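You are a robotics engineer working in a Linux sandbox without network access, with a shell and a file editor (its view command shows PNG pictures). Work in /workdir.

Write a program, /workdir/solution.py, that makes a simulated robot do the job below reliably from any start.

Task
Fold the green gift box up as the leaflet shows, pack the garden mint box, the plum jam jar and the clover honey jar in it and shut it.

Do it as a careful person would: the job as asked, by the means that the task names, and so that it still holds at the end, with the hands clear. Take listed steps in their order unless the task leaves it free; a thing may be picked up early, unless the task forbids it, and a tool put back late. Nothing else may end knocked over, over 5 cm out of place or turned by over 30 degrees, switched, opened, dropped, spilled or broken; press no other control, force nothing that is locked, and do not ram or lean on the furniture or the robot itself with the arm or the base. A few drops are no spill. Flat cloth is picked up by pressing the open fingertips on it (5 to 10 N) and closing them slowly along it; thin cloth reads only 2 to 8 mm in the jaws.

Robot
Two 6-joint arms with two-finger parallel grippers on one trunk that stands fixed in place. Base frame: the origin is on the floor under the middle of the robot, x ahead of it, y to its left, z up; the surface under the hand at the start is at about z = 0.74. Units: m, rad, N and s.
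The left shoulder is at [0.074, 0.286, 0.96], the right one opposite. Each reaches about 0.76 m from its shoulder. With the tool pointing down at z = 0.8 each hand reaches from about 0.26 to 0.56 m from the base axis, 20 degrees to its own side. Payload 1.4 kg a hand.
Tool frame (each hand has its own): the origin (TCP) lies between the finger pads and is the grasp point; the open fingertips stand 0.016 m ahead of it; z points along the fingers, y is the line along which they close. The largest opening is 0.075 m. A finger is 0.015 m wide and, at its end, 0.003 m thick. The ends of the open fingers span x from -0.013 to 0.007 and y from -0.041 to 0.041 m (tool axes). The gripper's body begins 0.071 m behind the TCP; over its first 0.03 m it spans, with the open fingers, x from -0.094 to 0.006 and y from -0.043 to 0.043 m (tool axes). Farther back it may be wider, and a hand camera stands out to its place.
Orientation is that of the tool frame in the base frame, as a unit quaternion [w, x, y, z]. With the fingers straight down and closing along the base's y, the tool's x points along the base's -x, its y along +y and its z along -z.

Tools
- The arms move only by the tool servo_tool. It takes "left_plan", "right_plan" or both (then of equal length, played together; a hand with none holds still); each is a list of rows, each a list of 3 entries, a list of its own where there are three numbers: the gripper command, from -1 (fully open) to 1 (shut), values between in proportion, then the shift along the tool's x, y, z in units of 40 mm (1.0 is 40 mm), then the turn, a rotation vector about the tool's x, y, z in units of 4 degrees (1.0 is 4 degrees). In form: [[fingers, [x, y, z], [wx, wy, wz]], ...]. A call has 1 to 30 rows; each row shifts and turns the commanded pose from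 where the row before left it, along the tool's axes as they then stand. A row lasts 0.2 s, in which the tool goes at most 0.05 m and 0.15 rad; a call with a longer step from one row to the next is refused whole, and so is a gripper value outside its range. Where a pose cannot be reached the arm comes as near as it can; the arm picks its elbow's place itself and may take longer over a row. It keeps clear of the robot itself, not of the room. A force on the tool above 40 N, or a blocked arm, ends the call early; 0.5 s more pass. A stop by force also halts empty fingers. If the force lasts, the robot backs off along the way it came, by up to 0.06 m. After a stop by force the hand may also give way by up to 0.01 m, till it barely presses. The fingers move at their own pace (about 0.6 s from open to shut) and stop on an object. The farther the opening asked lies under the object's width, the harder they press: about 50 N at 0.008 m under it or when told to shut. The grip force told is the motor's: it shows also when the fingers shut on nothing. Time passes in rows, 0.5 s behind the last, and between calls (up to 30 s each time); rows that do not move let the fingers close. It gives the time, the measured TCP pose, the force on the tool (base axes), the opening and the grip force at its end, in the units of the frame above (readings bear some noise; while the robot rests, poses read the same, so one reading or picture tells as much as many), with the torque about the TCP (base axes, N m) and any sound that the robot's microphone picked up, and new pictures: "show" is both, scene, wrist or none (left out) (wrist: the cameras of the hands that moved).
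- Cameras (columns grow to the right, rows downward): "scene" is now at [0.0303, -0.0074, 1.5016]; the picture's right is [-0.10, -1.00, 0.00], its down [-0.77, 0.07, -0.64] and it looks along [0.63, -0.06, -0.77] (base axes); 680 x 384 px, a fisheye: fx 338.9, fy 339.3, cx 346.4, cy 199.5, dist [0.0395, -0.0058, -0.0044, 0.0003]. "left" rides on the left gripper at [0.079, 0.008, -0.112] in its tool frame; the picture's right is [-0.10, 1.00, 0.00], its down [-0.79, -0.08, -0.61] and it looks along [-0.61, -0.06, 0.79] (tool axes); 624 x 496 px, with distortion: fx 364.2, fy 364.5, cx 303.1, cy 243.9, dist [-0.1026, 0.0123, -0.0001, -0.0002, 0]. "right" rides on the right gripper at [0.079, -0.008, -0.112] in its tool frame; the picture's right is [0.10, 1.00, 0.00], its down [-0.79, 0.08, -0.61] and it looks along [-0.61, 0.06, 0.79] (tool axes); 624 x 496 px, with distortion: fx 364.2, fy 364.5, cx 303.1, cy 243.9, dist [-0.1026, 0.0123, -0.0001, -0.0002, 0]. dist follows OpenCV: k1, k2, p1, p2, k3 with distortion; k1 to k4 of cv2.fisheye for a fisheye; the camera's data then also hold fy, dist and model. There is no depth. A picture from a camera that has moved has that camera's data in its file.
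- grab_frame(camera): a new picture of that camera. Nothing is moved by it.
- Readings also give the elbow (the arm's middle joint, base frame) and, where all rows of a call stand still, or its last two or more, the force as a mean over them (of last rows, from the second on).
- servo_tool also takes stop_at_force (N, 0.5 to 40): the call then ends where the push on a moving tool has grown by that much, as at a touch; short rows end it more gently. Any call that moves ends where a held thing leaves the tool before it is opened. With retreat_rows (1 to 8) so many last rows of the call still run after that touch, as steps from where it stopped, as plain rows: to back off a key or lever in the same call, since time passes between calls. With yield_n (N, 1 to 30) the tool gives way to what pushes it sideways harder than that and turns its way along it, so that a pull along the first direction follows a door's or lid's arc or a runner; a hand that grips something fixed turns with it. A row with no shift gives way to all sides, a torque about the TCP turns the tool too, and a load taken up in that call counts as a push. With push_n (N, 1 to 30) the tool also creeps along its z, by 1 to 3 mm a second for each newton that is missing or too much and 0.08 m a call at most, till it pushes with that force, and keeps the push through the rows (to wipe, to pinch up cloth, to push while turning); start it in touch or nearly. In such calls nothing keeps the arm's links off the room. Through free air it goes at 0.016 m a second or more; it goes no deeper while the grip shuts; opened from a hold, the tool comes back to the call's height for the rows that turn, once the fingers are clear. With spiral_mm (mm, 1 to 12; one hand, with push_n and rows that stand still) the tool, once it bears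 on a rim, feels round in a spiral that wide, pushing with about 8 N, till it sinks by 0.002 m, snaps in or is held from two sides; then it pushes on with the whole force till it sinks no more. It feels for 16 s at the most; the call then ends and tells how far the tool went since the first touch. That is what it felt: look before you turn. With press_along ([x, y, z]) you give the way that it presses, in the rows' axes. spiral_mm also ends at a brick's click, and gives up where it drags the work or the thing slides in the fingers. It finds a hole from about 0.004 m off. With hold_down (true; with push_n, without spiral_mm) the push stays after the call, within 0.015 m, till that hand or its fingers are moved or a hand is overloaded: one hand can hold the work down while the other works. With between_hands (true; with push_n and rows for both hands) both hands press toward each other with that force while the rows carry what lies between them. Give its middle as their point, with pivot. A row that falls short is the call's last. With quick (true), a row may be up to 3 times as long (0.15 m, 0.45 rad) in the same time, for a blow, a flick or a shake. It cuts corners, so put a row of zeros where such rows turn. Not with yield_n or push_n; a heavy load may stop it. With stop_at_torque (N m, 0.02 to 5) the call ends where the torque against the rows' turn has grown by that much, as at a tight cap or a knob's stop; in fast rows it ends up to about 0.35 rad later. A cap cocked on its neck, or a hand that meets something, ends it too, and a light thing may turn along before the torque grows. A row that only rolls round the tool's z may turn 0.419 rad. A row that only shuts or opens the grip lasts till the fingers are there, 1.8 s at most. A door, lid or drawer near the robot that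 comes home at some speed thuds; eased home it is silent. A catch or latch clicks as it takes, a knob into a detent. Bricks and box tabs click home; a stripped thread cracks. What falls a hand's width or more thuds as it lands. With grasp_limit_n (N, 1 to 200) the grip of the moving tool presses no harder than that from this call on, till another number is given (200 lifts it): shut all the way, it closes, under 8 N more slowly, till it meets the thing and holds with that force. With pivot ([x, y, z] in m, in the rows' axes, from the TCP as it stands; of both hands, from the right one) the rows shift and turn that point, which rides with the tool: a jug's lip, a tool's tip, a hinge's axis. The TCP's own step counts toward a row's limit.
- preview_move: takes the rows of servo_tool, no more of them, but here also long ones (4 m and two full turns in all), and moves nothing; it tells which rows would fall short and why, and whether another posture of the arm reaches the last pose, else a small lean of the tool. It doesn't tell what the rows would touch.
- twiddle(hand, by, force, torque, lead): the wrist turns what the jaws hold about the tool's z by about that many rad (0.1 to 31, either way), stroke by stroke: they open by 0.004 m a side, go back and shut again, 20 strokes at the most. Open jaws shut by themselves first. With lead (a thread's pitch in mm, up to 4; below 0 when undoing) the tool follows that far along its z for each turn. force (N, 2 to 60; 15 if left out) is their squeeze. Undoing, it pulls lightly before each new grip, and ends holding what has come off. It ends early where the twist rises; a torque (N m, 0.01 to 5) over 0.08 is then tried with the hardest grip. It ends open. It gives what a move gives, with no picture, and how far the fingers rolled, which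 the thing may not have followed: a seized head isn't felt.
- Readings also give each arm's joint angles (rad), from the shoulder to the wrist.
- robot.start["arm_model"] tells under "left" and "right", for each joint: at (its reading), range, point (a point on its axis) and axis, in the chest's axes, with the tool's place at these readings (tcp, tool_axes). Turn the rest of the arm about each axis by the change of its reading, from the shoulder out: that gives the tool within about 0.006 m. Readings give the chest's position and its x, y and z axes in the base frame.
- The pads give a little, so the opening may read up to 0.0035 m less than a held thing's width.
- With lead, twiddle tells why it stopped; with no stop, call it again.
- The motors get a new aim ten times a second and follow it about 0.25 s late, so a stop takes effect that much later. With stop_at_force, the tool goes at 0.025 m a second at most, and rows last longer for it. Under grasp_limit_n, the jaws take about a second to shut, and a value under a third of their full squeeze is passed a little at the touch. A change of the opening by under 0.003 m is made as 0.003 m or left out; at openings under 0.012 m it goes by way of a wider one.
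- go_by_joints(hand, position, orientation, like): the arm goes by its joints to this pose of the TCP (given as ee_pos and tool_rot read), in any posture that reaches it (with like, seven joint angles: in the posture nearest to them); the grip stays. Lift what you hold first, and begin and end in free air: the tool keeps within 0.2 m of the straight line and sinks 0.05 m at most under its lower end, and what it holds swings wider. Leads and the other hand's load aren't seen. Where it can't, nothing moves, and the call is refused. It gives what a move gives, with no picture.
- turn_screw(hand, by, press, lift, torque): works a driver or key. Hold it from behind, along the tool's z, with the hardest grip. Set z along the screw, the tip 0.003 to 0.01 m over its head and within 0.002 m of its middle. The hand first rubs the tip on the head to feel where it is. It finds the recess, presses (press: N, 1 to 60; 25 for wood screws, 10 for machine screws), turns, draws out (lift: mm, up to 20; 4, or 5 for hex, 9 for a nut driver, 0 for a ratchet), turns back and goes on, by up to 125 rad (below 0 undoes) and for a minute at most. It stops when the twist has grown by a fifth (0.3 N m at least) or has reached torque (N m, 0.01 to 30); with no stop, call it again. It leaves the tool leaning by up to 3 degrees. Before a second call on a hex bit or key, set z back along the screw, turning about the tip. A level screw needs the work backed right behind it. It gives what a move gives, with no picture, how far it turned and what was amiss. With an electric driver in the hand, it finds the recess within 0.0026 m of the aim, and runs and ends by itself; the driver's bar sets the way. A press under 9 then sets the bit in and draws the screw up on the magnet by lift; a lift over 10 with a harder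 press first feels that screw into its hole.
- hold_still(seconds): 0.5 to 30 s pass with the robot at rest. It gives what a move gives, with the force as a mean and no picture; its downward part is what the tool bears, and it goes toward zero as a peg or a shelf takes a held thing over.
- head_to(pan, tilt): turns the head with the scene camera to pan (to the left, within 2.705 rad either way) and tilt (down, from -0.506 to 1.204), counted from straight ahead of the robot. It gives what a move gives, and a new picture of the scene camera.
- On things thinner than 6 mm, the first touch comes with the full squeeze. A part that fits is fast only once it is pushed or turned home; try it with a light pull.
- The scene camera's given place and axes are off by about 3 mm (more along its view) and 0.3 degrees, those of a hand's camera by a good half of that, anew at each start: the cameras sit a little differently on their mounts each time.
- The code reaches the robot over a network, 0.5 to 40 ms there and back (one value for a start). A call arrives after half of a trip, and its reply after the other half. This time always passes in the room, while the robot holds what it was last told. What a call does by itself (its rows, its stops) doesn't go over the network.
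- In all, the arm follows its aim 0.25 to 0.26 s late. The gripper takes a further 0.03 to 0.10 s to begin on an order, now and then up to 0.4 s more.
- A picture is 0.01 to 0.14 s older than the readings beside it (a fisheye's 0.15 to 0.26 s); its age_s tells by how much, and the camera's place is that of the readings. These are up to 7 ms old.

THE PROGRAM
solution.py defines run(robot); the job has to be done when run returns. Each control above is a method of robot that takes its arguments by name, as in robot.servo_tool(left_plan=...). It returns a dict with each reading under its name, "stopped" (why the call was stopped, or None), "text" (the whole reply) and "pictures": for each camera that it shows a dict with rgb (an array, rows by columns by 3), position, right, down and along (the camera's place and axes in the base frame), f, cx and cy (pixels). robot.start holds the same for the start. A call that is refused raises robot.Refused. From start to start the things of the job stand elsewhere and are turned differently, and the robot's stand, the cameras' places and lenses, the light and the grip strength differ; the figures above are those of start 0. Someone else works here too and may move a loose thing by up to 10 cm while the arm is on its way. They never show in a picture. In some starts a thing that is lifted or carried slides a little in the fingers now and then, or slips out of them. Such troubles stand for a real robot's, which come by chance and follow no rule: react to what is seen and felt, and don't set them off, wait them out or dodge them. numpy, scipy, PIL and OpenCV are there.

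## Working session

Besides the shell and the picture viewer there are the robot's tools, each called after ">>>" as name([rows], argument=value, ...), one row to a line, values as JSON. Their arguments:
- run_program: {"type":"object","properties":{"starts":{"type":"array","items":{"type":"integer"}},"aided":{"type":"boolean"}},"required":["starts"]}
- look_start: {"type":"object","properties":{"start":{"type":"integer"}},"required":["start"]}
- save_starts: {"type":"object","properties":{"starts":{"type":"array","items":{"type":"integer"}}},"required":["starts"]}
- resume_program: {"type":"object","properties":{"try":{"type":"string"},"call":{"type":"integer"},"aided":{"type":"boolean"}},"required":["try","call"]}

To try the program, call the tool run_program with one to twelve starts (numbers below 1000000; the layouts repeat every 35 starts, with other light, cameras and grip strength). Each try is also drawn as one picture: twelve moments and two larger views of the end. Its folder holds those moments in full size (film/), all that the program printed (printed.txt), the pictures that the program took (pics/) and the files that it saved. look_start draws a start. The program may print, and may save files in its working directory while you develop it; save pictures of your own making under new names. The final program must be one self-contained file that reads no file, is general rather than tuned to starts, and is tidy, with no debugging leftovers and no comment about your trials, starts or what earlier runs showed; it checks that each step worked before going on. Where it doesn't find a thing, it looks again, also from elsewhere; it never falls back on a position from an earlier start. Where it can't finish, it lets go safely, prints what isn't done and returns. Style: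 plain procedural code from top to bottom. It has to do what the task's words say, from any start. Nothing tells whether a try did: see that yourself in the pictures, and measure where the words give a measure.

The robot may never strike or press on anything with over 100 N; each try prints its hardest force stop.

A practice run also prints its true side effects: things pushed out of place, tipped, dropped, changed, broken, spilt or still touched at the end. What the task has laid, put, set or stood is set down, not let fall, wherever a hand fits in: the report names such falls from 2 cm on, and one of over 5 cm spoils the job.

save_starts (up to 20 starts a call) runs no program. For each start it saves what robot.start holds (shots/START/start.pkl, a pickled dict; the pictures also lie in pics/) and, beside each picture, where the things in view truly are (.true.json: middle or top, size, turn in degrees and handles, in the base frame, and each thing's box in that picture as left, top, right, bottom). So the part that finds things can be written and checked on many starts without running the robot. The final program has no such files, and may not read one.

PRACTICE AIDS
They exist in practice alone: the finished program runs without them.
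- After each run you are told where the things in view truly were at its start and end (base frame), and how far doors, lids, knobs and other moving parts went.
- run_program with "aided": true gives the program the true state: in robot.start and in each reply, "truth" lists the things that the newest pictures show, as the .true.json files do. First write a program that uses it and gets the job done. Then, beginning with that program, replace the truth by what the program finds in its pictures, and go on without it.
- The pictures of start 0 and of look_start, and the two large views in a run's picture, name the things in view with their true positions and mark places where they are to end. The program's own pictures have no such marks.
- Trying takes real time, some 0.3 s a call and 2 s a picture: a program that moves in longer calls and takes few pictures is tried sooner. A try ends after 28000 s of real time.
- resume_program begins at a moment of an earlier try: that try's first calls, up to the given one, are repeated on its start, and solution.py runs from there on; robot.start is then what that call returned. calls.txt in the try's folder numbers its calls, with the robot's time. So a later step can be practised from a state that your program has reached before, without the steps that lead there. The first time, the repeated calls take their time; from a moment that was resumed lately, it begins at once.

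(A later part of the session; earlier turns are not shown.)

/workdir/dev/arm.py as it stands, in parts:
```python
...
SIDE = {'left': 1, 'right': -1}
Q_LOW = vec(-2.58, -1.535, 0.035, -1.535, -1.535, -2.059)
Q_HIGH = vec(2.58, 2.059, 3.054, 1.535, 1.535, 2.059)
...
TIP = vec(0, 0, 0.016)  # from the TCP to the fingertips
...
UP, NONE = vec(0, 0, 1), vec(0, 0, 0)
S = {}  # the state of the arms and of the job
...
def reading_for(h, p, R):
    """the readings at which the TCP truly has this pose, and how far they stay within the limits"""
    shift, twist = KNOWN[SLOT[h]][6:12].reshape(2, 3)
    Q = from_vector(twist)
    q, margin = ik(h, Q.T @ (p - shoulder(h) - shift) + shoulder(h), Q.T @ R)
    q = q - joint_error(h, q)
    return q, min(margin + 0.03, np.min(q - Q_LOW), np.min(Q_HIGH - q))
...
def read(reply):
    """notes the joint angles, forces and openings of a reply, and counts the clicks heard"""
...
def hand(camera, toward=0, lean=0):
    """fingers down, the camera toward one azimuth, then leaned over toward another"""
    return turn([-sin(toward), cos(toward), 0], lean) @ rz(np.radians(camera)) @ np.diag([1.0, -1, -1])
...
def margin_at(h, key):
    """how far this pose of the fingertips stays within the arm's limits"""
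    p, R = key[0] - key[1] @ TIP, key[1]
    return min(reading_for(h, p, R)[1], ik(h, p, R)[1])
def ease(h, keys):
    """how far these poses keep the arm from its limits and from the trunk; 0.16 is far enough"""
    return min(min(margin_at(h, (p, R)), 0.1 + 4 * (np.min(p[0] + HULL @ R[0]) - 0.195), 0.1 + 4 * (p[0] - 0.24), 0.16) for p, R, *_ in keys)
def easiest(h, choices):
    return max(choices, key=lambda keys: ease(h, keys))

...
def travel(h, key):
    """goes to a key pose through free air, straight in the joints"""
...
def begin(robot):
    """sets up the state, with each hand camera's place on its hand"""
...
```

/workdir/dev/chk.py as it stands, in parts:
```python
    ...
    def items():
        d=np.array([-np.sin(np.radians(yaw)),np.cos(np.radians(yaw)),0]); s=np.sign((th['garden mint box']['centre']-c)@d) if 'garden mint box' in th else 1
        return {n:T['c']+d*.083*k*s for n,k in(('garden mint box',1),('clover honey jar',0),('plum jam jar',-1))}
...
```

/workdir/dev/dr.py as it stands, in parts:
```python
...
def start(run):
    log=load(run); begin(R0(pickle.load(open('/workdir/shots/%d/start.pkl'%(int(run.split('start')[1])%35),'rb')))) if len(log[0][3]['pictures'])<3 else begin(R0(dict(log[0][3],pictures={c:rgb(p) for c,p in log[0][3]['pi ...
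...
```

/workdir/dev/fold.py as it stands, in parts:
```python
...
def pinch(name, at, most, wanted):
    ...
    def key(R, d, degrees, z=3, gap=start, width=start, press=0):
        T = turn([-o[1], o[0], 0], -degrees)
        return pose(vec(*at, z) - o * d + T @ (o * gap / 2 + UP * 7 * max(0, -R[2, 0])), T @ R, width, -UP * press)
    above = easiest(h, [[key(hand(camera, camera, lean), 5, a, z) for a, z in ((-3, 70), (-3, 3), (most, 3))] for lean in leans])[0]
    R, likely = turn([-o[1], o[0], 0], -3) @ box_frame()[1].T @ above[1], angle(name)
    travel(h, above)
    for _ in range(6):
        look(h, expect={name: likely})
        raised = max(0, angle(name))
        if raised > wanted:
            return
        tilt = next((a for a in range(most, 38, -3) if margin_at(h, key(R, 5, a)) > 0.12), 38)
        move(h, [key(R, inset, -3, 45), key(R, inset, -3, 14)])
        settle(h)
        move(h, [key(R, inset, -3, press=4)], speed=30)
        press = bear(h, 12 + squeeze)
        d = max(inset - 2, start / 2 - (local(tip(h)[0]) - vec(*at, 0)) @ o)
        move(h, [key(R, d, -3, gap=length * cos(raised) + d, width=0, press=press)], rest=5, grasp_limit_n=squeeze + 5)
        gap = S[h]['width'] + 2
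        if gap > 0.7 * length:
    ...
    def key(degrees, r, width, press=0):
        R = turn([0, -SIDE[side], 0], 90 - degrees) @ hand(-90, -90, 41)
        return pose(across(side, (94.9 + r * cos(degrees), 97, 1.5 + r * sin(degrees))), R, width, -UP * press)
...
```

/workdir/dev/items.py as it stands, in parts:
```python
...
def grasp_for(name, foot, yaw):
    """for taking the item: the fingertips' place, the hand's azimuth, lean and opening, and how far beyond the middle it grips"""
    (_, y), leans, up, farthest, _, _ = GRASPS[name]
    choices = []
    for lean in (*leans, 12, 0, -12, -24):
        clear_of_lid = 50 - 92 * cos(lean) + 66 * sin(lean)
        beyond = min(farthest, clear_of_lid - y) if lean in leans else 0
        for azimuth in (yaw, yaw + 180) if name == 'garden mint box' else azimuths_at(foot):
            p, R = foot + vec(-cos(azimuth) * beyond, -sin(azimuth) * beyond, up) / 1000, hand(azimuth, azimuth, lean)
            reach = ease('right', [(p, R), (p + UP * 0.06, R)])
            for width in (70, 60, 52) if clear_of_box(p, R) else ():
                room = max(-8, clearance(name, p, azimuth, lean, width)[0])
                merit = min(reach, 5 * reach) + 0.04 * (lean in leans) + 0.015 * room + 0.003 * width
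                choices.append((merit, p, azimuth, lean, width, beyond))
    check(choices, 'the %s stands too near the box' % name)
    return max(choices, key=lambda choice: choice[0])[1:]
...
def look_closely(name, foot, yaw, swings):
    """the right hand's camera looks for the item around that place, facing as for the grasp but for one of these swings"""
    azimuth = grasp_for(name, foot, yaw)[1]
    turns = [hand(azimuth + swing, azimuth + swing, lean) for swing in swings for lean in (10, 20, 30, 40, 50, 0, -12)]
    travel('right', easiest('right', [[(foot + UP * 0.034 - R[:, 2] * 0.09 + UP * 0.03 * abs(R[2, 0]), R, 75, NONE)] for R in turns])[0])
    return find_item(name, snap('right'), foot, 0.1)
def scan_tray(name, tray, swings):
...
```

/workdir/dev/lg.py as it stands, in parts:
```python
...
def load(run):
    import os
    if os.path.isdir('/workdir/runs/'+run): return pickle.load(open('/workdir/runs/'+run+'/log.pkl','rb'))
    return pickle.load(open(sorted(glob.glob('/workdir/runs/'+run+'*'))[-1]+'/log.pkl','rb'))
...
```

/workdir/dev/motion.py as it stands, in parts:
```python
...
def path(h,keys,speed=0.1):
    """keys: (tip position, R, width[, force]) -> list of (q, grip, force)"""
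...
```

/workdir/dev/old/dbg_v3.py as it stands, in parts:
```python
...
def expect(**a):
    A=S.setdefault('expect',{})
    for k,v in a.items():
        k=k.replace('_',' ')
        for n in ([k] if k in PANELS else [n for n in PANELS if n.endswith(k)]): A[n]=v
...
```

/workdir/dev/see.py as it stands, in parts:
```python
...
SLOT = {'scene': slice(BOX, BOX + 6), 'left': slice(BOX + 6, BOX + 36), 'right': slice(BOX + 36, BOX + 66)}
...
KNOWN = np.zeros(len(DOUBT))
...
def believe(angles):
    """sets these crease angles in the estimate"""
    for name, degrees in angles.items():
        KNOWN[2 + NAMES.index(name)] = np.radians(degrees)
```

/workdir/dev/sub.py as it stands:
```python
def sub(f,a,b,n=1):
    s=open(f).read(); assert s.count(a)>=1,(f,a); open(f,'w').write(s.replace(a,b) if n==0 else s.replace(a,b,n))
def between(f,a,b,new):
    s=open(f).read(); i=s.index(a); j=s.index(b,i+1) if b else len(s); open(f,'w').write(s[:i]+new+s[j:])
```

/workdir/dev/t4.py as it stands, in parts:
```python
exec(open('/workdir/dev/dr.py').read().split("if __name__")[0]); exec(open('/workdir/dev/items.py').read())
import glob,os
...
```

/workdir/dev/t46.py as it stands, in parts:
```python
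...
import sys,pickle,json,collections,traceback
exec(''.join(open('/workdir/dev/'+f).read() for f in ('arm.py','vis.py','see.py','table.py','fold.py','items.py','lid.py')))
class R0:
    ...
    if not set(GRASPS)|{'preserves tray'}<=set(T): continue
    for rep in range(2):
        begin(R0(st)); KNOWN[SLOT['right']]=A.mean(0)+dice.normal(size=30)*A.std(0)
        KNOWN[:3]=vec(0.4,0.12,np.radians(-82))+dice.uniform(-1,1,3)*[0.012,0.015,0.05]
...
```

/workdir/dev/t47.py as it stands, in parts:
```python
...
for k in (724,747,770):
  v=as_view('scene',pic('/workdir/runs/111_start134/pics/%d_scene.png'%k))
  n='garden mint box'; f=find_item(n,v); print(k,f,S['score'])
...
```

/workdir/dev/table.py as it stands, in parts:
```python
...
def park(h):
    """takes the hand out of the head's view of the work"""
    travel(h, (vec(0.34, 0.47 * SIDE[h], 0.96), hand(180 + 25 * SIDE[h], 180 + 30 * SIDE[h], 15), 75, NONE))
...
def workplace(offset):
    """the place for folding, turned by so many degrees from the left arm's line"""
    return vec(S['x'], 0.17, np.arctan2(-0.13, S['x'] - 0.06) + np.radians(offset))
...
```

```bash
cd /workdir/dev; sed -i 's/dice.normal(size=30)\*A.std(0)/dice.normal(size=30)*A.std(0)*2/; s/for rep in range(2)/for rep in range(5)/' t46.py; python3 t46.py 1; python3 - <<'E'
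from sub import *
sub('items.py',"""    turns = [hand(azimuth + swing, azimuth + swing, lean) for swing in swings for lean in (10, 20, 30, 40, 50, 0, -12)]
    travel('right', easiest('right', [[(foot + UP * 0.034 - R[:, 2] * 0.09 + UP * 0.03 * abs(R[2, 0]), R, 75, NONE)] for R in turns])[0])
""","""    for some in (swings, (20, -20, 40, -40, 60, -60, 90, -90, 180)):
        turns = [hand(azimuth + swing, azimuth + swing, lean) for swing in some for lean in (10, 20, 30, 40, 50, 0, -12)]
        keys = easiest('right', [[(foot + UP * 0.034 - R[:, 2] * 0.09 + UP * 0.03 * abs(R[2, 0]), R, 75, NONE)] for R in turns])
        if ease('right', keys) > 0:
            break
    travel('right', keys[0])
""")
sub('items.py',"facing as for the grasp but for one of these swings","facing as for the grasp but for one of these swings, if it can")
E
python3 t46.py 1
```

```text
330
('look_closely', 1411) travel('right', easiest('right', [[(foot + UP * 0.034 - R[:, 2] * 0.09 1 [(29, 'gard', -0.33)]
('move_item', 1468) travel(h, (p + UP * 0.075, R, 70, NONE)) 1 [(29, 'gard', -0.08)]
('move_item', 1469) move(h, [(p + UP * 0.04, R, width, NONE)]) 1 [(29, 'gard', -0.02)]
330
('move_item', 1472) travel(h, (p + UP * 0.075, R, 70, NONE)) 1 [(29, 'gard', -0.08)]
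('move_item', 1473) move(h, [(p + UP * 0.04, R, width, NONE)]) 1 [(29, 'gard', -0.02)]
```

```bash
cd /workdir/dev; python3 - <<'E'
import json,glob
o=[]
for s in range(35):
    T={}
    for f in glob.glob('/workdir/shots/%d/pics/*.true.json'%s):
        for t in json.load(open(f))['things']: T[t['name']]=t
    g=lambda n:'%.2f,%.2f,%d'%(*T[n]['centre'][:2],T[n]['yaw']) if n in T else '-'
    o.append('%d: T %s M %s'%(s,g('preserves tray'),g('garden mint box')))
print(' | '.join(o))
E
python3 - <<'E'
import sys; sys.path.insert(0,'/workdir/dev')
from sub import *
sub('/workdir/dev/items.py',"(p + UP * 0.06, R)])\n            for width","(p + UP * 0.075, R)])\n            for width")
E
grep -n head_to ../runs/111_start117/calls.txt | awk '{printf "%s ",$1}'; ls ../runs/111_start117/pics | grep png | tail -75 | sed 's/_scene.png/s/;s/_right.png/r/;s/_left.png/l/' | tr '\n' ' '
```

```text
0: T 0.41,-0.29,-112 M 0.49,-0.32,-112 | 1: T 0.30,-0.30,156 M 0.27,-0.37,156 | 2: T 0.42,-0.25,177 M 0.42,-0.33,177 | 3: T 0.45,-0.34,63 M 0.38,-0.30,63 | 4: T 0.36,-0.29,-49 M 0.42,-0.24,-49 | 5: T 0.43,-0.23,62 M 0.36,-0.20,62 | 6: T - M 0.47,-0.21,123 | 7: T 0.36,-0.16,-172 M 0.37,-0.24,-172 | 8: T - M 0.49,-0.22,80 | 9: T 0.35,-0.16,74 M 0.27,-0.14,74 | 10: T - M 0.39,-0.24,134 | 11: T - M 0.53,-0.18,72 | 12: T 0.35,-0.16,94 M 0.27,-0.17,94 | 13: T 0.53,-0.31,-21 M 0.56,-0.23,-21 | 14: T - M 0.59,-0.33,176 | 15: T 0.33,-0.12,11 M 0.31,-0.04,11 | 16: T 0.44,-0.25,115 M 0.36,-0.29,115 | 17: T - M 0.59,-0.15,-49 | 18: T - M 0.36,-0.17,68 | 19: T 0.36,-0.34,-21 M 0.39,-0.27,-21 | 20: T 0.39,-0.23,-68 M 0.46,-0.20,-68 | 21: T 0.50,-0.27,-56 M 0.56,-0.23,-56 | 22: T 0.34,-0.08,128 M 0.28,-0.13,128 | 23: T 0.46,-0.20,71 M 0.38,-0.17,71 | 24: T - M 0.55,-0.18,-82 | 25: T - M 0.59,-0.34,-124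 | 26: T 0.44,-0.03,56 M 0.37,0.01,56 | 27: T - M 0.50,-0.17,-123 | 28: T 0.43,-0.13,167 M 0.41,-0.21,167 | 29: T 0.47,-0.26,-75 M 0.55,-0.23,-75 | 30: T - M 0.63,-0.17,-118 | 31: T 0.48,-0.20,118 M 0.41,-0.24,118 | 32: T - M 0.53,-0.13,-123 | 33: T 0.44,-0.19,94 M 0.35,-0.20,94 | 34: T - M 0.38,-0.20,110
5:5 161:161 847:847 850:850 892:892 895:895 932:932 935:935 554r 560s 561l 568s 573s 583s 584r 593s 594r 600s 604s 615s 616l 618s 621s 627s 628r 635s 636l 656s 663s 669s 674s 676s 677r 693s 694r 702s 707s 710s 746s 747l 750s 751r 760s 765s 771s 779s 780l 785s 786l 807s 808l 819s 824s 865s 870s 877s 880s 882s 883s 886r 887s 896r 905s 918s 921s 922s 925s 927s 928s 930r 931s 936r 942s 958s 961s 962s 965s 967s 968s 971r 972s 981r 992s 
```

```bash
cd /workdir/dev; for s in 117 118; do ls ../runs/111_start$s/pics | grep png | sort -n | sed 's/.*_scene.png/ s/;s/.*_right.png/r/;s/.*_left.png/l/' | tr -d '\n' ; echo; done; ls ../runs/111_start117/pics | grep png | sort -n | sed 's/_scene.png/s/;s/_right.png/r/;s/_left.png/l/' | awk '($1+0>55 && $1+0<165) || $1+0>1190' | tr '\n' ' '
```

```text
lr s s s s slllllll s s srrrrrrr s s sr s s s slr s slr s slr s slr s s s sllllllllll s s srrrrrrrrrr s sl sl sl sl sl sl sl sl sl sl sl sl sl sl sr sr sr sr sr sr sl sr sr sl s s sr sr s s sl s s sr sl s s s s sr sr s s s sl sr s s s sl sl sl s s s s s s s sr sr s s s s s s sr sr s s s s s s sr sr s s s sr s s sl sl sl s sr sr sr sr sr slr sr s slr sr sr sr sl sr sr s
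lr s s s s slllllll s s srrrrrrr s s sr s s slr s slr s s s sllllllllll s s srrrrrrrrrr s sl sl sl sl sl sl sl sl sl sl sl sl sl sl sr sr sr sl sr sr sl s s sr sr s s sl s s sr sl s s s s sr sr s s s sl sr s s sl sl sl s s s s s s s s sr sr s s s s s s sr sr s s s s s s sr sr s s s sr s s sl sl sl s sr sr sr s slr sr sr sr sl sr s
056s 057s 058s 060r 064s 079s 080s 086s 087l 088r 110s 116s 117l 118r 134s 139s 140l 141r 157s 162s 163l 164r 1219s 1220r 1225s 1228r 1238s 
```

```bash
cd /workdir/dev; cat > t48.py <<'E'
# reach test of all folding moves with a perfect robot
import sys,pickle,json,collections,traceback
SRC=''.join(open('/workdir/dev/'+f).read() for f in ('arm.py','vis.py','see.py','table.py','fold.py','items.py','lid.py')); exec(SRC)
class R0:
    def __init__(s,st): s.start=st
A=np.load('armerr.npy'); dice=np.random.default_rng(int(sys.argv[1]))
st=pickle.load(open('/workdir/shots/0/start.pkl','rb'))
def send(plans,again=True,**o):
    for h,rows in plans.items():
        S[h]['command'],S[h]['opening']=rows[-1]; S[h]['q']=S[h]['target']; S[h]['width']=max(55 if any(f.name=='pinch' for f in traceback.extract_stack(limit=4)) else 3,rows[-1][1]); S['clicks']=2
def steps(h,q0,q1,w,pace=1): return [(q1,w)]
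settle=lambda *a:None; bear=lambda *a:5; wait=lambda s:None; truth=lambda:None; check=lambda *a:None; lid_is_down=lambda:True
def look(*h,expect={},anew=()):
    believe({k:v+dice.normal()*2+(3 if any(f.name=='pinch' for f in traceback.extract_stack(limit=3)) else 0) for k,v in expect.items()}); KNOWN[:3]+=dice.normal(size=3)*[0.002,0.003,0.012]
worst={}
def target(h,p,R):
    q,m=reading_for(h,p-R@TIP,R)
    if m<-0.03:
        f=[x for x in traceback.extract_stack() if x.name not in('target','plan','move','travel','move_both','<dictcomp>','<module>')][-1]; k=(f.name,f.lineno,h[0])
        j=np.minimum(q-Q_LOW,Q_HIGH-q); worst[k]=min(worst.get(k,(0,0)),(round(float(m),2),int(j.argmin())+1 if j.min()<m+0.06 else 0))
    return np.clip(q,Q_LOW,Q_HIGH)
bad=collections.defaultdict(list); N=int(sys.argv[2]); fails=0
for s in range(N):
    begin(R0(st)); KNOWN[:]=0; worst={}
    for h in SIDE: KNOWN[SLOT[h]]=A.mean(0)+dice.normal(size=30)*A.std(0)*1.1
    S['x']=dice.choice([0.355,0.375,0.399]); KNOWN[:3]=workplace(-71)-[0,0.02,0]+dice.uniform(-1,1,3)*[0.008,0.015,0.07]
    for h in SIDE: park(h)
    for f in (bend_flaps,fold_back_ears,fold_front,fold_front_ears,fold_right_side,fold_left_side,fold_wings,close_lid): f()
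    for k,m in worst.items(): bad[k].append((*m,float(S['x'])))
    fails+=any(m[0]<-0.08 for m in worst.values())
print('fails',fails,'of',N)
for k,v in sorted(bad.items(),key=lambda x:x[0][1]): print(k,SRC.split('\n')[k[1]-1].strip()[:60],len(v),sorted(v)[:3])
E
time python3 t48.py 0 100
```

```text
fails 1 of 100
('pinch', 945, 'r') move(h, [key(R, d, a, gap=gap - 2 * sin(a), width=0, press=p 1 [(-0.14, 0, 0.399)]
('pinch', 946, 'r') move(h, [key(R, d, tilt * part, gap=gap, width=0, press=pres 1 [(-0.14, 0, 0.399)]
('fold_tuck', 1604, 'r') move(h, [on_tuck(-2, 92, 16, out=30, off=6), on_tuck(-2, 86, 1 [(-0.06, 4, 0.375)]
real	0m42.978s
user	0m43.087s
sys	0m0.088s
```

```bash
cd /workdir/dev; python3 - <<'E'
from sub import *
sub('fold.py',"tilt = next((a for a in range(most, 38, -3) if margin_at(h, key(R, 5, a)) > 0.12), 38)","tilt = next((a for a in (*range(most, 38, -3), 38, 34) if margin_at(h, key(R, 5, a)) > 0.12 * (a > 38)), 30)")
E
python3 t48.py 0 100; python3 t46.py 1; ./fin; mkdir -p old/v15; cp arm.py vis.py see.py table.py fold.py items.py lid.py main.py old/v15/; cp ../solution.py old/final_c.py
```

```text
fails 0 of 100
('pinch', 945, 'r') move(h, [key(R, d, a, gap=gap - 2 * sin(a), width=0, press=p 1 [(-0.06, 4, 0.399)]
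('pinch', 946, 'r') move(h, [key(R, d, tilt * part, gap=gap, width=0, press=pres 1 [(-0.05, 4, 0.399)]
('fold_tuck', 1604, 'r') move(h, [on_tuck(-2, 92, 16, out=30, off=6), on_tuck(-2, 86, 1 [(-0.06, 4, 0.375)]
330
('move_item', 1472) travel(h, (p + UP * 0.075, R, 70, NONE)) 1 [(29, 'gard', -0.07)]
2178 lines
```

>>> run_program(starts=[151,169,155,156,158,159,160,161,163,164,168,170])

```text
start 151: the program ran to its end; ended at 1304 s after 1047 calls; force stops 0; side effects: none; picture: runs/112_start151/film.png
truly, at the start (base frame, m): green gift box middle [0.469, 0.144, 0.741], turned -67.0 degrees; garden mint box middle [0.528, -0.181, 0.758], turned 72.0 degrees; green gift box inside top [0.472, 0.146, 0.743], turned -67.0 degrees; plum jam jar middle [0.686, -0.233, 0.764], turned 72.0 degrees; clover honey jar middle [0.607, -0.207, 0.764], turned 72.0 degrees; green gift box front wall middle [0.385, 0.11, 0.741], turned to 0.0 degrees (shut 90.0, open 0.0); green gift box left front ear middle [0.34, 0.222, 0.741], turned to -0.0 degrees (shut 90.0, open 0.0); green gift box right front ear middle [0.433, -0.002, 0.741], turned to -0.0 degrees (shut 90.0, open 0.0); green gift box left outer wall middle [0.419, 0.264, 0.741], turned to -0.0 degrees (shut 90.0, open 0.0); green gift box left wall top middle [0.405, 0.297, 0.741], turned to 0.0 degrees (shut 90.0, open 0.0); green gift box right outer wall middle [0.519, 0.024, 0.741], turned to -0.0 degrees (shut 90.0, open 0.0); green gift box left inner wall middle [0.392, 0.328, 0.741], turned to 0.0 degrees (shut 90.0, open 0.0); green gift box back wall middle [0.552, 0.179, 0.741], turned to -0.0 degrees (shut 90.0, open 0.0); green gift box right wall top middle [0.532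, -0.008, 0.741], turned to 0.0 degrees (shut 90.0, open 0.0); green gift box left back ear middle [0.504, 0.291, 0.741], turned to 0.0 degrees (shut 90.0, open 0.0); green gift box right inner wall middle [0.545, -0.039, 0.741], turned to 0.0 degrees (shut 90.0, open 0.0)
truly, at the end (base frame, m): green gift box middle [0.408, 0.161, 0.741], turned -87.0 degrees; garden mint box middle [0.416, 0.12, 0.756], turned 2.0 degrees; clover honey jar middle [0.394, 0.198, 0.762], turned 69.0 degrees; green gift box left wall top middle [0.403, 0.256, 0.805], turned to 87.6 degrees (shut 90.0, open 0.0); green gift box left outer wall middle [0.403, 0.259, 0.773], turned to 89.6 degrees (shut 90.0, open 0.0); green gift box left lid wing middle [0.404, 0.248, 0.779], turned to 89.1 degrees (shut 90.0, open 0.0); green gift box lid middle [0.408, 0.161, 0.802], turned to 91.1 degrees (shut 90.0, open 0.0); green gift box front wall middle [0.349, 0.157, 0.773], turned to 89.2 degrees (shut 90.0, open 0.0); green gift box tuck flap middle [0.352, 0.157, 0.772], turned to 88.5 degrees (shut 90.0, open 0.0); preserves tray middle [0.607, -0.22, 0.745], turned 71.0 degrees; green gift box right wall top middle [0.413, 0.066, 0.805], turned to 87.4 degrees (shut 90.0, open 0.0)
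truly, parts that move: green gift box front wall turns from 90 (shut) to 0 (open) degrees: 0 at the start, 0 to 149.6 on the way, 89.2 at the end; green gift box left front ear turns from 90 (shut) to 0 (open) degrees: -0 at the start, -38.6 to 155 on the way, 89.5 at the end; green gift box right front ear turns from 90 (shut) to 0 (open) degrees: -0 at the start, -38.6 to 156.2 on the way, 89.5 at the end; green gift box left outer wall turns from 90 (shut) to 0 (open) degrees: -0 at the start, -0.2 to 90.5 on the way, 89.6 at the end; green gift box left wall top turns from 90 (shut) to 0 (open) degrees: 0 at the start, -0.8 to 89.5 on the way, 87.6 at the end; green gift box right outer wall turns from 90 (shut) to 0 (open) degrees: -0 at the start, -0.2 to 90.4 on the way, 89.6 at the end; green gift box left inner wall turns from 90 (shut) to 0 (open) degrees: 0 at the start, 0 to 137.5 on the way, 91.8 at the end; green gift box back wall turns from 90 (shut) to 0 (open) degrees: -0 at the start, -0.2 to 91.2 on the way, 91.2 at the end
The box is folded, packed and shut.

start 169: the program ran to its end; ended at 1258 s after 965 calls; force stops 0; side effects: none; picture: runs/112_start169/film.png
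truly, at the start (base frame, m): green gift box middle [0.492, 0.094, 0.741], turned -66.0 degrees; garden mint box middle [0.549, -0.234, 0.758], turned -75.0 degrees; green gift box inside top [0.496, 0.096, 0.743], turned -66.0 degrees; plum jam jar middle [0.388, -0.277, 0.764], turned -75.0 degrees; clover honey jar middle [0.469, -0.255, 0.764], turned -75.0 degrees; green gift box left front ear middle [0.362, 0.17, 0.741], turned to -0.0 degrees (shut 90.0, open 0.0); green gift box front wall middle [0.409, 0.058, 0.741], turned to 0.0 degrees (shut 90.0, open 0.0); green gift box left outer wall middle [0.44, 0.213, 0.741], turned to -0.0 degrees (shut 90.0, open 0.0); green gift box left wall top middle [0.426, 0.245, 0.741], turned to 0.0 degrees (shut 90.0, open 0.0); green gift box right front ear middle [0.459, -0.052, 0.741], turned to -0.0 degrees (shut 90.0, open 0.0); green gift box left inner wall middle [0.413, 0.277, 0.741], turned to 0.0 degrees (shut 90.0, open 0.0); green gift box right outer wall middle [0.544, -0.025, 0.741], turned to -0.0 degrees (shut 90.0, open 0.0); green gift box left back ear middle [0.526, 0.241, 0.741], turned to 0.0 degrees (shut 90.0, open 0.0); green gift box back wall middle [0.575, 0.131, 0.741], turned to -0.0 degrees (shut 90.0, open 0.0); green gift box right wall top middle [0.558, -0.057, 0.741], turned to 0.0 degrees (shut 90.0, open 0.0); green gift box right inner wall middle [0.572, -0.088, 0.741], turned to 0.0 degrees (shut 90.0, open 0.0)
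truly, at the end (base frame, m): green gift box middle [0.414, 0.166, 0.741], turned -87.0 degrees; garden mint box middle [0.413, 0.125, 0.756], turned 2.0 degrees; clover honey jar middle [0.4, 0.206, 0.762], turned -77.0 degrees; green gift box left wall top middle [0.409, 0.261, 0.805], turned to 87.3 degrees (shut 90.0, open 0.0); green gift box left outer wall middle [0.409, 0.264, 0.773], turned to 89.6 degrees (shut 90.0, open 0.0); green gift box left lid wing middle [0.41, 0.253, 0.779], turned to 89.1 degrees (shut 90.0, open 0.0); preserves tray middle [0.471, -0.276, 0.745], turned -75.0 degrees; green gift box lid middle [0.414, 0.166, 0.802], turned to 91.1 degrees (shut 90.0, open 0.0); green gift box front wall middle [0.354, 0.163, 0.773], turned to 89.2 degrees (shut 90.0, open 0.0); green gift box tuck flap middle [0.357, 0.163, 0.772], turned to 88.5 degrees (shut 90.0, open 0.0); green gift box back wall middle [0.472, 0.168, 0.773], turned to 91.2 degrees (shut 90.0, open 0.0); green gift box right wall top middle [0.418, 0.071, 0.805], turned to 87.7 degrees (shut 90.0, open 0.0)
truly, parts that move: green gift box left front ear turns from 90 (shut) to 0 (open) degrees: -0 at the start, -65.2 to 155 on the way, 89.5 at the end; green gift box front wall turns from 90 (shut) to 0 (open) degrees: 0 at the start, 0 to 157.1 on the way, 89.2 at the end; green gift box left outer wall turns from 90 (shut) to 0 (open) degrees: -0 at the start, -0 to 90.5 on the way, 89.6 at the end; green gift box left wall top turns from 90 (shut) to 0 (open) degrees: 0 at the start, -1 to 89.8 on the way, 87.3 at the end; green gift box right front ear turns from 90 (shut) to 0 (open) degrees: -0 at the start, -65.2 to 157.2 on the way, 89.5 at the end; green gift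 box left inner wall turns from 90 (shut) to 0 (open) degrees: 0 at the start, 0 to 139.1 on the way, 92 at the end; green gift box right outer wall turns from 90 (shut) to 0 (open) degrees: -0 at the start, -0.1 to 90.4 on the way, 89.6 at the end; green gift box left back ear turns from 90 (shut) to 0 (open) degrees: 0 at the start, 0 to 147.4 on the way, 89.5 at the end
The box is folded, packed and shut.

start 155: the program ran to its end; ended at 1076 s after 919 calls; force stops 1, the hardest at 40 N; side effects: gift tray was pushed out of place; picture: runs/112_start155/film.png
truly, at the start (base frame, m): green gift box middle [0.328, 0.26, 0.741], turned -89.0 degrees; garden mint box middle [0.312, -0.044, 0.758], turned 11.0 degrees; green gift box inside top [0.332, 0.26, 0.743], turned -89.0 degrees; plum jam jar middle [0.343, -0.207, 0.764], turned 11.0 degrees; clover honey jar middle [0.328, -0.125, 0.764], turned 11.0 degrees; preserves tray middle [0.327, -0.123, 0.745], turned 11.0 degrees; green gift box right inner wall middle [0.333, 0.061, 0.741], turned to 0.0 degrees (shut 90.0, open 0.0); green gift box right wall top middle [0.332, 0.095, 0.741], turned to 0.0 degrees (shut 90.0, open 0.0); green gift box right front ear middle [0.242, 0.136, 0.741], turned to -0.0 degrees (shut 90.0, open 0.0); green gift box front wall middle [0.238, 0.258, 0.741], turned to 0.0 degrees (shut 90.0, open 0.0); green gift box right outer wall middle [0.332, 0.13, 0.741], turned to -0.0 degrees (shut 90.0, open 0.0); green gift box right back ear middle [0.421, 0.141, 0.741], turned to 0.0 degrees (shut 90.0, open 0.0); green gift box back wall middle [0.419, 0.262, 0.741], turned to -0.0 degrees (shut 90.0, open 0.0); green gift box left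 front ear middle [0.236, 0.379, 0.741], turned to -0.0 degrees (shut 90.0, open 0.0); green gift box left outer wall middle [0.325, 0.39, 0.741], turned to -0.0 degrees (shut 90.0, open 0.0); green gift box right lid wing middle [0.511, 0.154, 0.741], turned to 0.0 degrees (shut 90.0, open 0.0)
truly, at the end (base frame, m): green gift box middle [0.394, 0.116, 0.741], turned -82.0 degrees; garden mint box middle [0.412, -0.047, 0.753], turned 29.0 degrees; green gift box inside top [0.398, 0.117, 0.743], turned -82.0 degrees; plum jam jar middle [0.346, -0.339, 0.764], turned 9.0 degrees; clover honey jar middle [0.333, -0.257, 0.764], turned 9.0 degrees; green gift box left lid wing middle [0.442, 0.234, 0.863], turned to -3.2 degrees (shut 90.0, open 0.0); green gift box left wall top middle [0.381, 0.21, 0.805], turned to 89.3 degrees (shut 90.0, open 0.0); preserves tray middle [0.333, -0.255, 0.745], turned 9.0 degrees; green gift box tuck flap middle [0.459, 0.125, 0.947], turned to -1.3 degrees (shut 90.0, open 0.0); green gift box left front ear middle [0.349, 0.206, 0.772], turned to 89.5 degrees (shut 90.0, open 0.0); green gift box left inner wall middle [0.382, 0.207, 0.774], turned to 90.0 degrees (shut 90.0, open 0.0); green gift box left back ear middle [0.414, 0.215, 0.772], turned to 89.5 degrees (shut 90.0, open 0.0); green gift box lid middle [0.456, 0.124, 0.862], turned to -0.9 degrees (shut 90.0, open 0.0); green gift box front wall middle [0.336, 0.108, 0.773], turned to 89.2 degrees (shut 90.0, open 0.0)
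truly, parts that move: green gift box right inner wall turns from 90 (shut) to 0 (open) degrees: 0 at the start, 0 to 139.4 on the way, 90 at the end; green gift box right wall top turns from 90 (shut) to 0 (open) degrees: 0 at the start, -0.9 to 91 on the way, 89.4 at the end; green gift box right front ear turns from 90 (shut) to 0 (open) degrees: -0 at the start, -21.9 to 153.3 on the way, 89.5 at the end; green gift box front wall turns from 90 (shut) to 0 (open) degrees: 0 at the start, 0 to 144.4 on the way, 89.2 at the end; green gift box right outer wall turns from 90 (shut) to 0 (open) degrees: -0 at the start, -0 to 90.5 on the way, 89.6 at the end; green gift box right back ear turns from 90 (shut) to 0 (open) degrees: 0 at the start, 0 to 147.4 on the way, 89.5 at the end; green gift box back wall turns from 90 (shut) to 0 (open) degrees: -0 at the start, -0.2 to 91.2 on the way, 89.1 at the end; green gift box left front ear turns from 90 (shut) to 0 (open) degrees: -0 at the start, -21.9 to 155.7 on the way, 89.5 at the end
Trying again, as a move was cut short
Trying again, as the garden mint box stands too near the box
Trying again, as the garden mint box stands too near the box
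Stopped, as the garden mint box stands too near the box. Not done: packing the gifts, folding the wings, shutting the lid, tidying up.

start 156: the program ran to its end; ended at 1284 s after 1092 calls; force stops 0; side effects: none; picture: runs/112_start156/film.png
truly, at the start (base frame, m): green gift box middle [0.419, 0.084, 0.741], turned -104.0 degrees; garden mint box middle [0.363, -0.286, 0.758], turned 115.0 degrees; green gift box inside top [0.423, 0.083, 0.743], turned -104.0 degrees; plum jam jar middle [0.514, -0.216, 0.764], turned 115.0 degrees; clover honey jar middle [0.439, -0.251, 0.764], turned 115.0 degrees; green gift box right front ear middle [0.303, -0.011, 0.741], turned to -0.0 degrees (shut 90.0, open 0.0); green gift box front wall middle [0.332, 0.106, 0.741], turned to 0.0 degrees (shut 90.0, open 0.0); green gift box right outer wall middle [0.387, -0.042, 0.741], turned to -0.0 degrees (shut 90.0, open 0.0); green gift box right wall top middle [0.379, -0.076, 0.741], turned to 0.0 degrees (shut 90.0, open 0.0); preserves tray middle [0.437, -0.252, 0.745], turned 115.0 degrees; green gift box right inner wall middle [0.371, -0.109, 0.741], turned to 0.0 degrees (shut 90.0, open 0.0); green gift box left front ear middle [0.362, 0.224, 0.741], turned to -0.0 degrees (shut 90.0, open 0.0); green gift box right back ear middle [0.476, -0.055, 0.741], turned to 0.0 degrees (shut 90.0, open 0.0); green gift box back wall middle [0.507, 0.062, 0.741], turned to -0.0 degrees (shut 90.0, open 0.0); green gift box left outer wall middle [0.451, 0.21, 0.741], turned to -0.0 degrees (shut 90.0, open 0.0); green gift box left wall top middle [0.459, 0.244, 0.741], turned to 0.0 degrees (shut 90.0, open 0.0)
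truly, at the end (base frame, m): green gift box middle [0.406, 0.176, 0.741], turned -82.0 degrees; garden mint box middle [0.421, 0.137, 0.756], turned -171.0 degrees; clover honey jar middle [0.397, 0.216, 0.762], turned 119.0 degrees; green gift box left wall top middle [0.392, 0.271, 0.805], turned to 88.7 degrees (shut 90.0, open 0.0); green gift box left outer wall middle [0.392, 0.274, 0.773], turned to 89.6 degrees (shut 90.0, open 0.0); green gift box left lid wing middle [0.394, 0.263, 0.779], turned to 89.1 degrees (shut 90.0, open 0.0); preserves tray middle [0.436, -0.268, 0.745], turned 115.0 degrees; green gift box lid middle [0.406, 0.176, 0.802], turned to 91.1 degrees (shut 90.0, open 0.0); green gift box front wall middle [0.347, 0.168, 0.773], turned to 89.2 degrees (shut 90.0, open 0.0); green gift box tuck flap middle [0.35, 0.168, 0.772], turned to 88.5 degrees (shut 90.0, open 0.0); green gift box right wall top middle [0.42, 0.082, 0.805], turned to 84.5 degrees (shut 90.0, open 0.0); green gift box right inner wall middle [0.419, 0.086, 0.774], turned to 94.8 degrees (shut 90.0, open 0.0); green gift box right front ear middle [0.387, 0.078, 0.772], turned to 89.5 degrees (shut 90.0, open 0.0)
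truly, parts that move: green gift box right front ear turns from 90 (shut) to 0 (open) degrees: -0 at the start, -30.5 to 157.2 on the way, 89.5 at the end; green gift box front wall turns from 90 (shut) to 0 (open) degrees: 0 at the start, 0 to 147.8 on the way, 89.2 at the end; green gift box right outer wall turns from 90 (shut) to 0 (open) degrees: -0 at the start, -0.1 to 90.4 on the way, 89.6 at the end; green gift box right wall top turns from 90 (shut) to 0 (open) degrees: 0 at the start, -0.4 to 87.8 on the way, 84.5 at the end; green gift box right inner wall turns from 90 (shut) to 0 (open) degrees: 0 at the start, 0 to 137.1 on the way, 94.8 at the end; green gift box left front ear turns from 90 (shut) to 0 (open) degrees: -0 at the start, -30.5 to 153.2 on the way, 89.5 at the end; green gift box right back ear turns from 90 (shut) to 0 (open) degrees: 0 at the start, 0 to 149.3 on the way, 89.5 at the end; green gift box back wall turns from 90 (shut) to 0 (open) degrees: -0 at the start, -0.2 to 91.2 on the way, 91.2 at the end
The box is folded, packed and shut.

start 158: the program ran to its end; ended at 1351 s after 1103 calls; force stops 0; side effects: none; picture: runs/112_start158/film.png
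truly, at the start (base frame, m): green gift box middle [0.382, 0.179, 0.741], turned -50.0 degrees; garden mint box middle [0.364, -0.166, 0.758], turned 68.0 degrees; green gift box inside top [0.385, 0.182, 0.743], turned -50.0 degrees; plum jam jar middle [0.517, -0.229, 0.764], turned 68.0 degrees; clover honey jar middle [0.441, -0.197, 0.764], turned 68.0 degrees; green gift box front wall middle [0.313, 0.121, 0.741], turned to 0.0 degrees (shut 90.0, open 0.0); green gift box left front ear middle [0.235, 0.214, 0.741], turned to -0.0 degrees (shut 90.0, open 0.0); green gift box left outer wall middle [0.298, 0.279, 0.741], turned to -0.0 degrees (shut 90.0, open 0.0); green gift box right front ear middle [0.392, 0.029, 0.741], turned to -0.0 degrees (shut 90.0, open 0.0); green gift box left wall top middle [0.275, 0.305, 0.741], turned to -0.0 degrees (shut 90.0, open 0.0); green gift box right outer wall middle [0.466, 0.08, 0.741], turned to -0.0 degrees (shut 90.0, open 0.0); green gift box back wall middle [0.451, 0.238, 0.741], turned to -0.0 degrees (shut 90.0, open 0.0); green gift box left inner wall middle [0.253, 0.331, 0.741], turned to 0.0 degrees (shut 90.0, open 0.0); green gift box left back ear middle [0.371, 0.33, 0.741], turned to 0.0 degrees (shut 90.0, open 0.0); green gift box right wall top middle [0.488, 0.054, 0.741], turned to 0.0 degrees (shut 90.0, open 0.0); green gift box right back ear middle [0.528, 0.145, 0.741], turned to 0.0 degrees (shut 90.0, open 0.0)
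truly, at the end (base frame, m): green gift box middle [0.411, 0.167, 0.741], turned -91.0 degrees; garden mint box middle [0.411, 0.124, 0.756], turned -2.0 degrees; clover honey jar middle [0.397, 0.205, 0.762], turned 59.0 degrees; green gift box left wall top middle [0.412, 0.262, 0.805], turned to 87.9 degrees (shut 90.0, open 0.0); green gift box left outer wall middle [0.412, 0.265, 0.773], turned to 89.6 degrees (shut 90.0, open 0.0); green gift box left lid wing middle [0.413, 0.254, 0.779], turned to 89.1 degrees (shut 90.0, open 0.0); green gift box left inner wall middle [0.412, 0.258, 0.774], turned to 91.4 degrees (shut 90.0, open 0.0); green gift box lid middle [0.411, 0.167, 0.802], turned to 91.1 degrees (shut 90.0, open 0.0); green gift box front wall middle [0.352, 0.167, 0.773], turned to 89.2 degrees (shut 90.0, open 0.0); preserves tray middle [0.441, -0.202, 0.745], turned 69.0 degrees; green gift box right wall top middle [0.41, 0.071, 0.805], turned to 86.8 degrees (shut 90.0, open 0.0)
truly, parts that move: green gift box front wall turns from 90 (shut) to 0 (open) degrees: 0 at the start, 0 to 149.9 on the way, 89.2 at the end; green gift box left front ear turns from 90 (shut) to 0 (open) degrees: -0 at the start, -39.6 to 155.1 on the way, 89.5 at the end; green gift box left outer wall turns from 90 (shut) to 0 (open) degrees: -0 at the start, -0.1 to 90.5 on the way, 89.6 at the end; green gift box right front ear turns from 90 (shut) to 0 (open) degrees: -0 at the start, -39.6 to 154.4 on the way, 89.5 at the end; green gift box left wall top turns from 90 (shut) to 0 (open) degrees: -0 at the start, -0.9 to 90.1 on the way, 87.9 at the end; green gift box right outer wall turns from 90 (shut) to 0 (open) degrees: -0 at the start, -0 to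 90.4 on the way, 89.6 at the end; green gift box back wall turns from 90 (shut) to 0 (open) degrees: -0 at the start, -1.3 to 91.2 on the way, 91.2 at the end; green gift box left inner wall turns from 90 (shut) to 0 (open) degrees: 0 at the start, 0 to 139.9 on the way, 91.4 at the end
The box is folded, packed and shut.

start 159: the program ran to its end; ended at 1268 s after 1042 calls; force stops 0; side effects: none; picture: runs/112_start159/film.png
truly, at the start (base frame, m): green gift box middle [0.43, 0.09, 0.741], turned -69.0 degrees; garden mint box middle [0.386, -0.27, 0.758], turned -21.0 degrees; green gift box inside top [0.434, 0.092, 0.743], turned -69.0 degrees; plum jam jar middle [0.325, -0.425, 0.764], turned -21.0 degrees; clover honey jar middle [0.356, -0.347, 0.764], turned -21.0 degrees; green gift box front wall middle [0.346, 0.058, 0.741], turned to 0.0 degrees (shut 90.0, open 0.0); preserves tray middle [0.356, -0.345, 0.745], turned -21.0 degrees; green gift box left front ear middle [0.303, 0.171, 0.741], turned to -0.0 degrees (shut 90.0, open 0.0); green gift box right front ear middle [0.39, -0.055, 0.741], turned to -0.0 degrees (shut 90.0, open 0.0); green gift box left outer wall middle [0.383, 0.212, 0.741], turned to -0.0 degrees (shut 90.0, open 0.0); green gift box right outer wall middle [0.477, -0.031, 0.741], turned to -0.0 degrees (shut 90.0, open 0.0); green gift box left wall top middle [0.371, 0.244, 0.741], turned to 0.0 degrees (shut 90.0, open 0.0); green gift box right wall top middle [0.489, -0.064, 0.741], turned to 0.0 degrees (shut 90.0, open 0.0); green gift box left inner wall middle [0.358, 0.276, 0.741], turned to 0.0 degrees (shut 90.0, open 0.0); green gift box back wall middle [0.515,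 0.123, 0.741], turned to -0.0 degrees (shut 90.0, open 0.0); green gift box right inner wall middle [0.502, -0.096, 0.741], turned to 0.0 degrees (shut 90.0, open 0.0)
truly, at the end (base frame, m): green gift box middle [0.421, 0.172, 0.741], turned -85.0 degrees; garden mint box middle [0.427, 0.133, 0.756], turned 4.0 degrees; clover honey jar middle [0.407, 0.211, 0.762], turned 22.0 degrees; preserves tray middle [0.356, -0.345, 0.745], turned -21.0 degrees; green gift box left wall top middle [0.414, 0.267, 0.805], turned to 87.6 degrees (shut 90.0, open 0.0); green gift box left outer wall middle [0.414, 0.27, 0.773], turned to 89.6 degrees (shut 90.0, open 0.0); green gift box left lid wing middle [0.415, 0.259, 0.779], turned to 89.1 degrees (shut 90.0, open 0.0); green gift box lid middle [0.422, 0.172, 0.802], turned to 91.2 degrees (shut 90.0, open 0.0); green gift box front wall middle [0.362, 0.167, 0.773], turned to 89.3 degrees (shut 90.0, open 0.0); green gift box tuck flap middle [0.365, 0.167, 0.772], turned to 88.4 degrees (shut 90.0, open 0.0); green gift box right wall top middle [0.429, 0.077, 0.805], turned to 86.2 degrees (shut 90.0, open 0.0); green gift box right inner wall middle [0.429, 0.081, 0.774], turned to 93.2 degrees (shut 90.0, open 0.0)
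truly, parts that move: green gift box front wall turns from 90 (shut) to 0 (open) degrees: 0 at the start, 0 to 147.8 on the way, 89.3 at the end; green gift box left front ear turns from 90 (shut) to 0 (open) degrees: -0 at the start, -30.7 to 154.3 on the way, 89.5 at the end; green gift box right front ear turns from 90 (shut) to 0 (open) degrees: -0 at the start, -30.7 to 153.8 on the way, 89.5 at the end; green gift box left outer wall turns from 90 (shut) to 0 (open) degrees: -0 at the start, -0 to 90.5 on the way, 89.6 at the end; green gift box right outer wall turns from 90 (shut) to 0 (open) degrees: -0 at the start, -0.1 to 90.4 on the way, 89.6 at the end; green gift box left wall top turns from 90 (shut) to 0 (open) degrees: 0 at the start, -0.9 to 90.1 on the way, 87.6 at the end; green gift box right wall top turns from 90 (shut) to 0 (open) degrees: 0 at the start, -0.6 to 90.1 on the way, 86.2 at the end; green gift box left inner wall turns from 90 (shut) to 0 (open) degrees: 0 at the start, 0 to 140.4 on the way, 91.7 at the end
The box is folded, packed and shut.

start 160: the program ran to its end; ended at 1269 s after 1083 calls; force stops 0; side effects: none; picture: runs/112_start160/film.png
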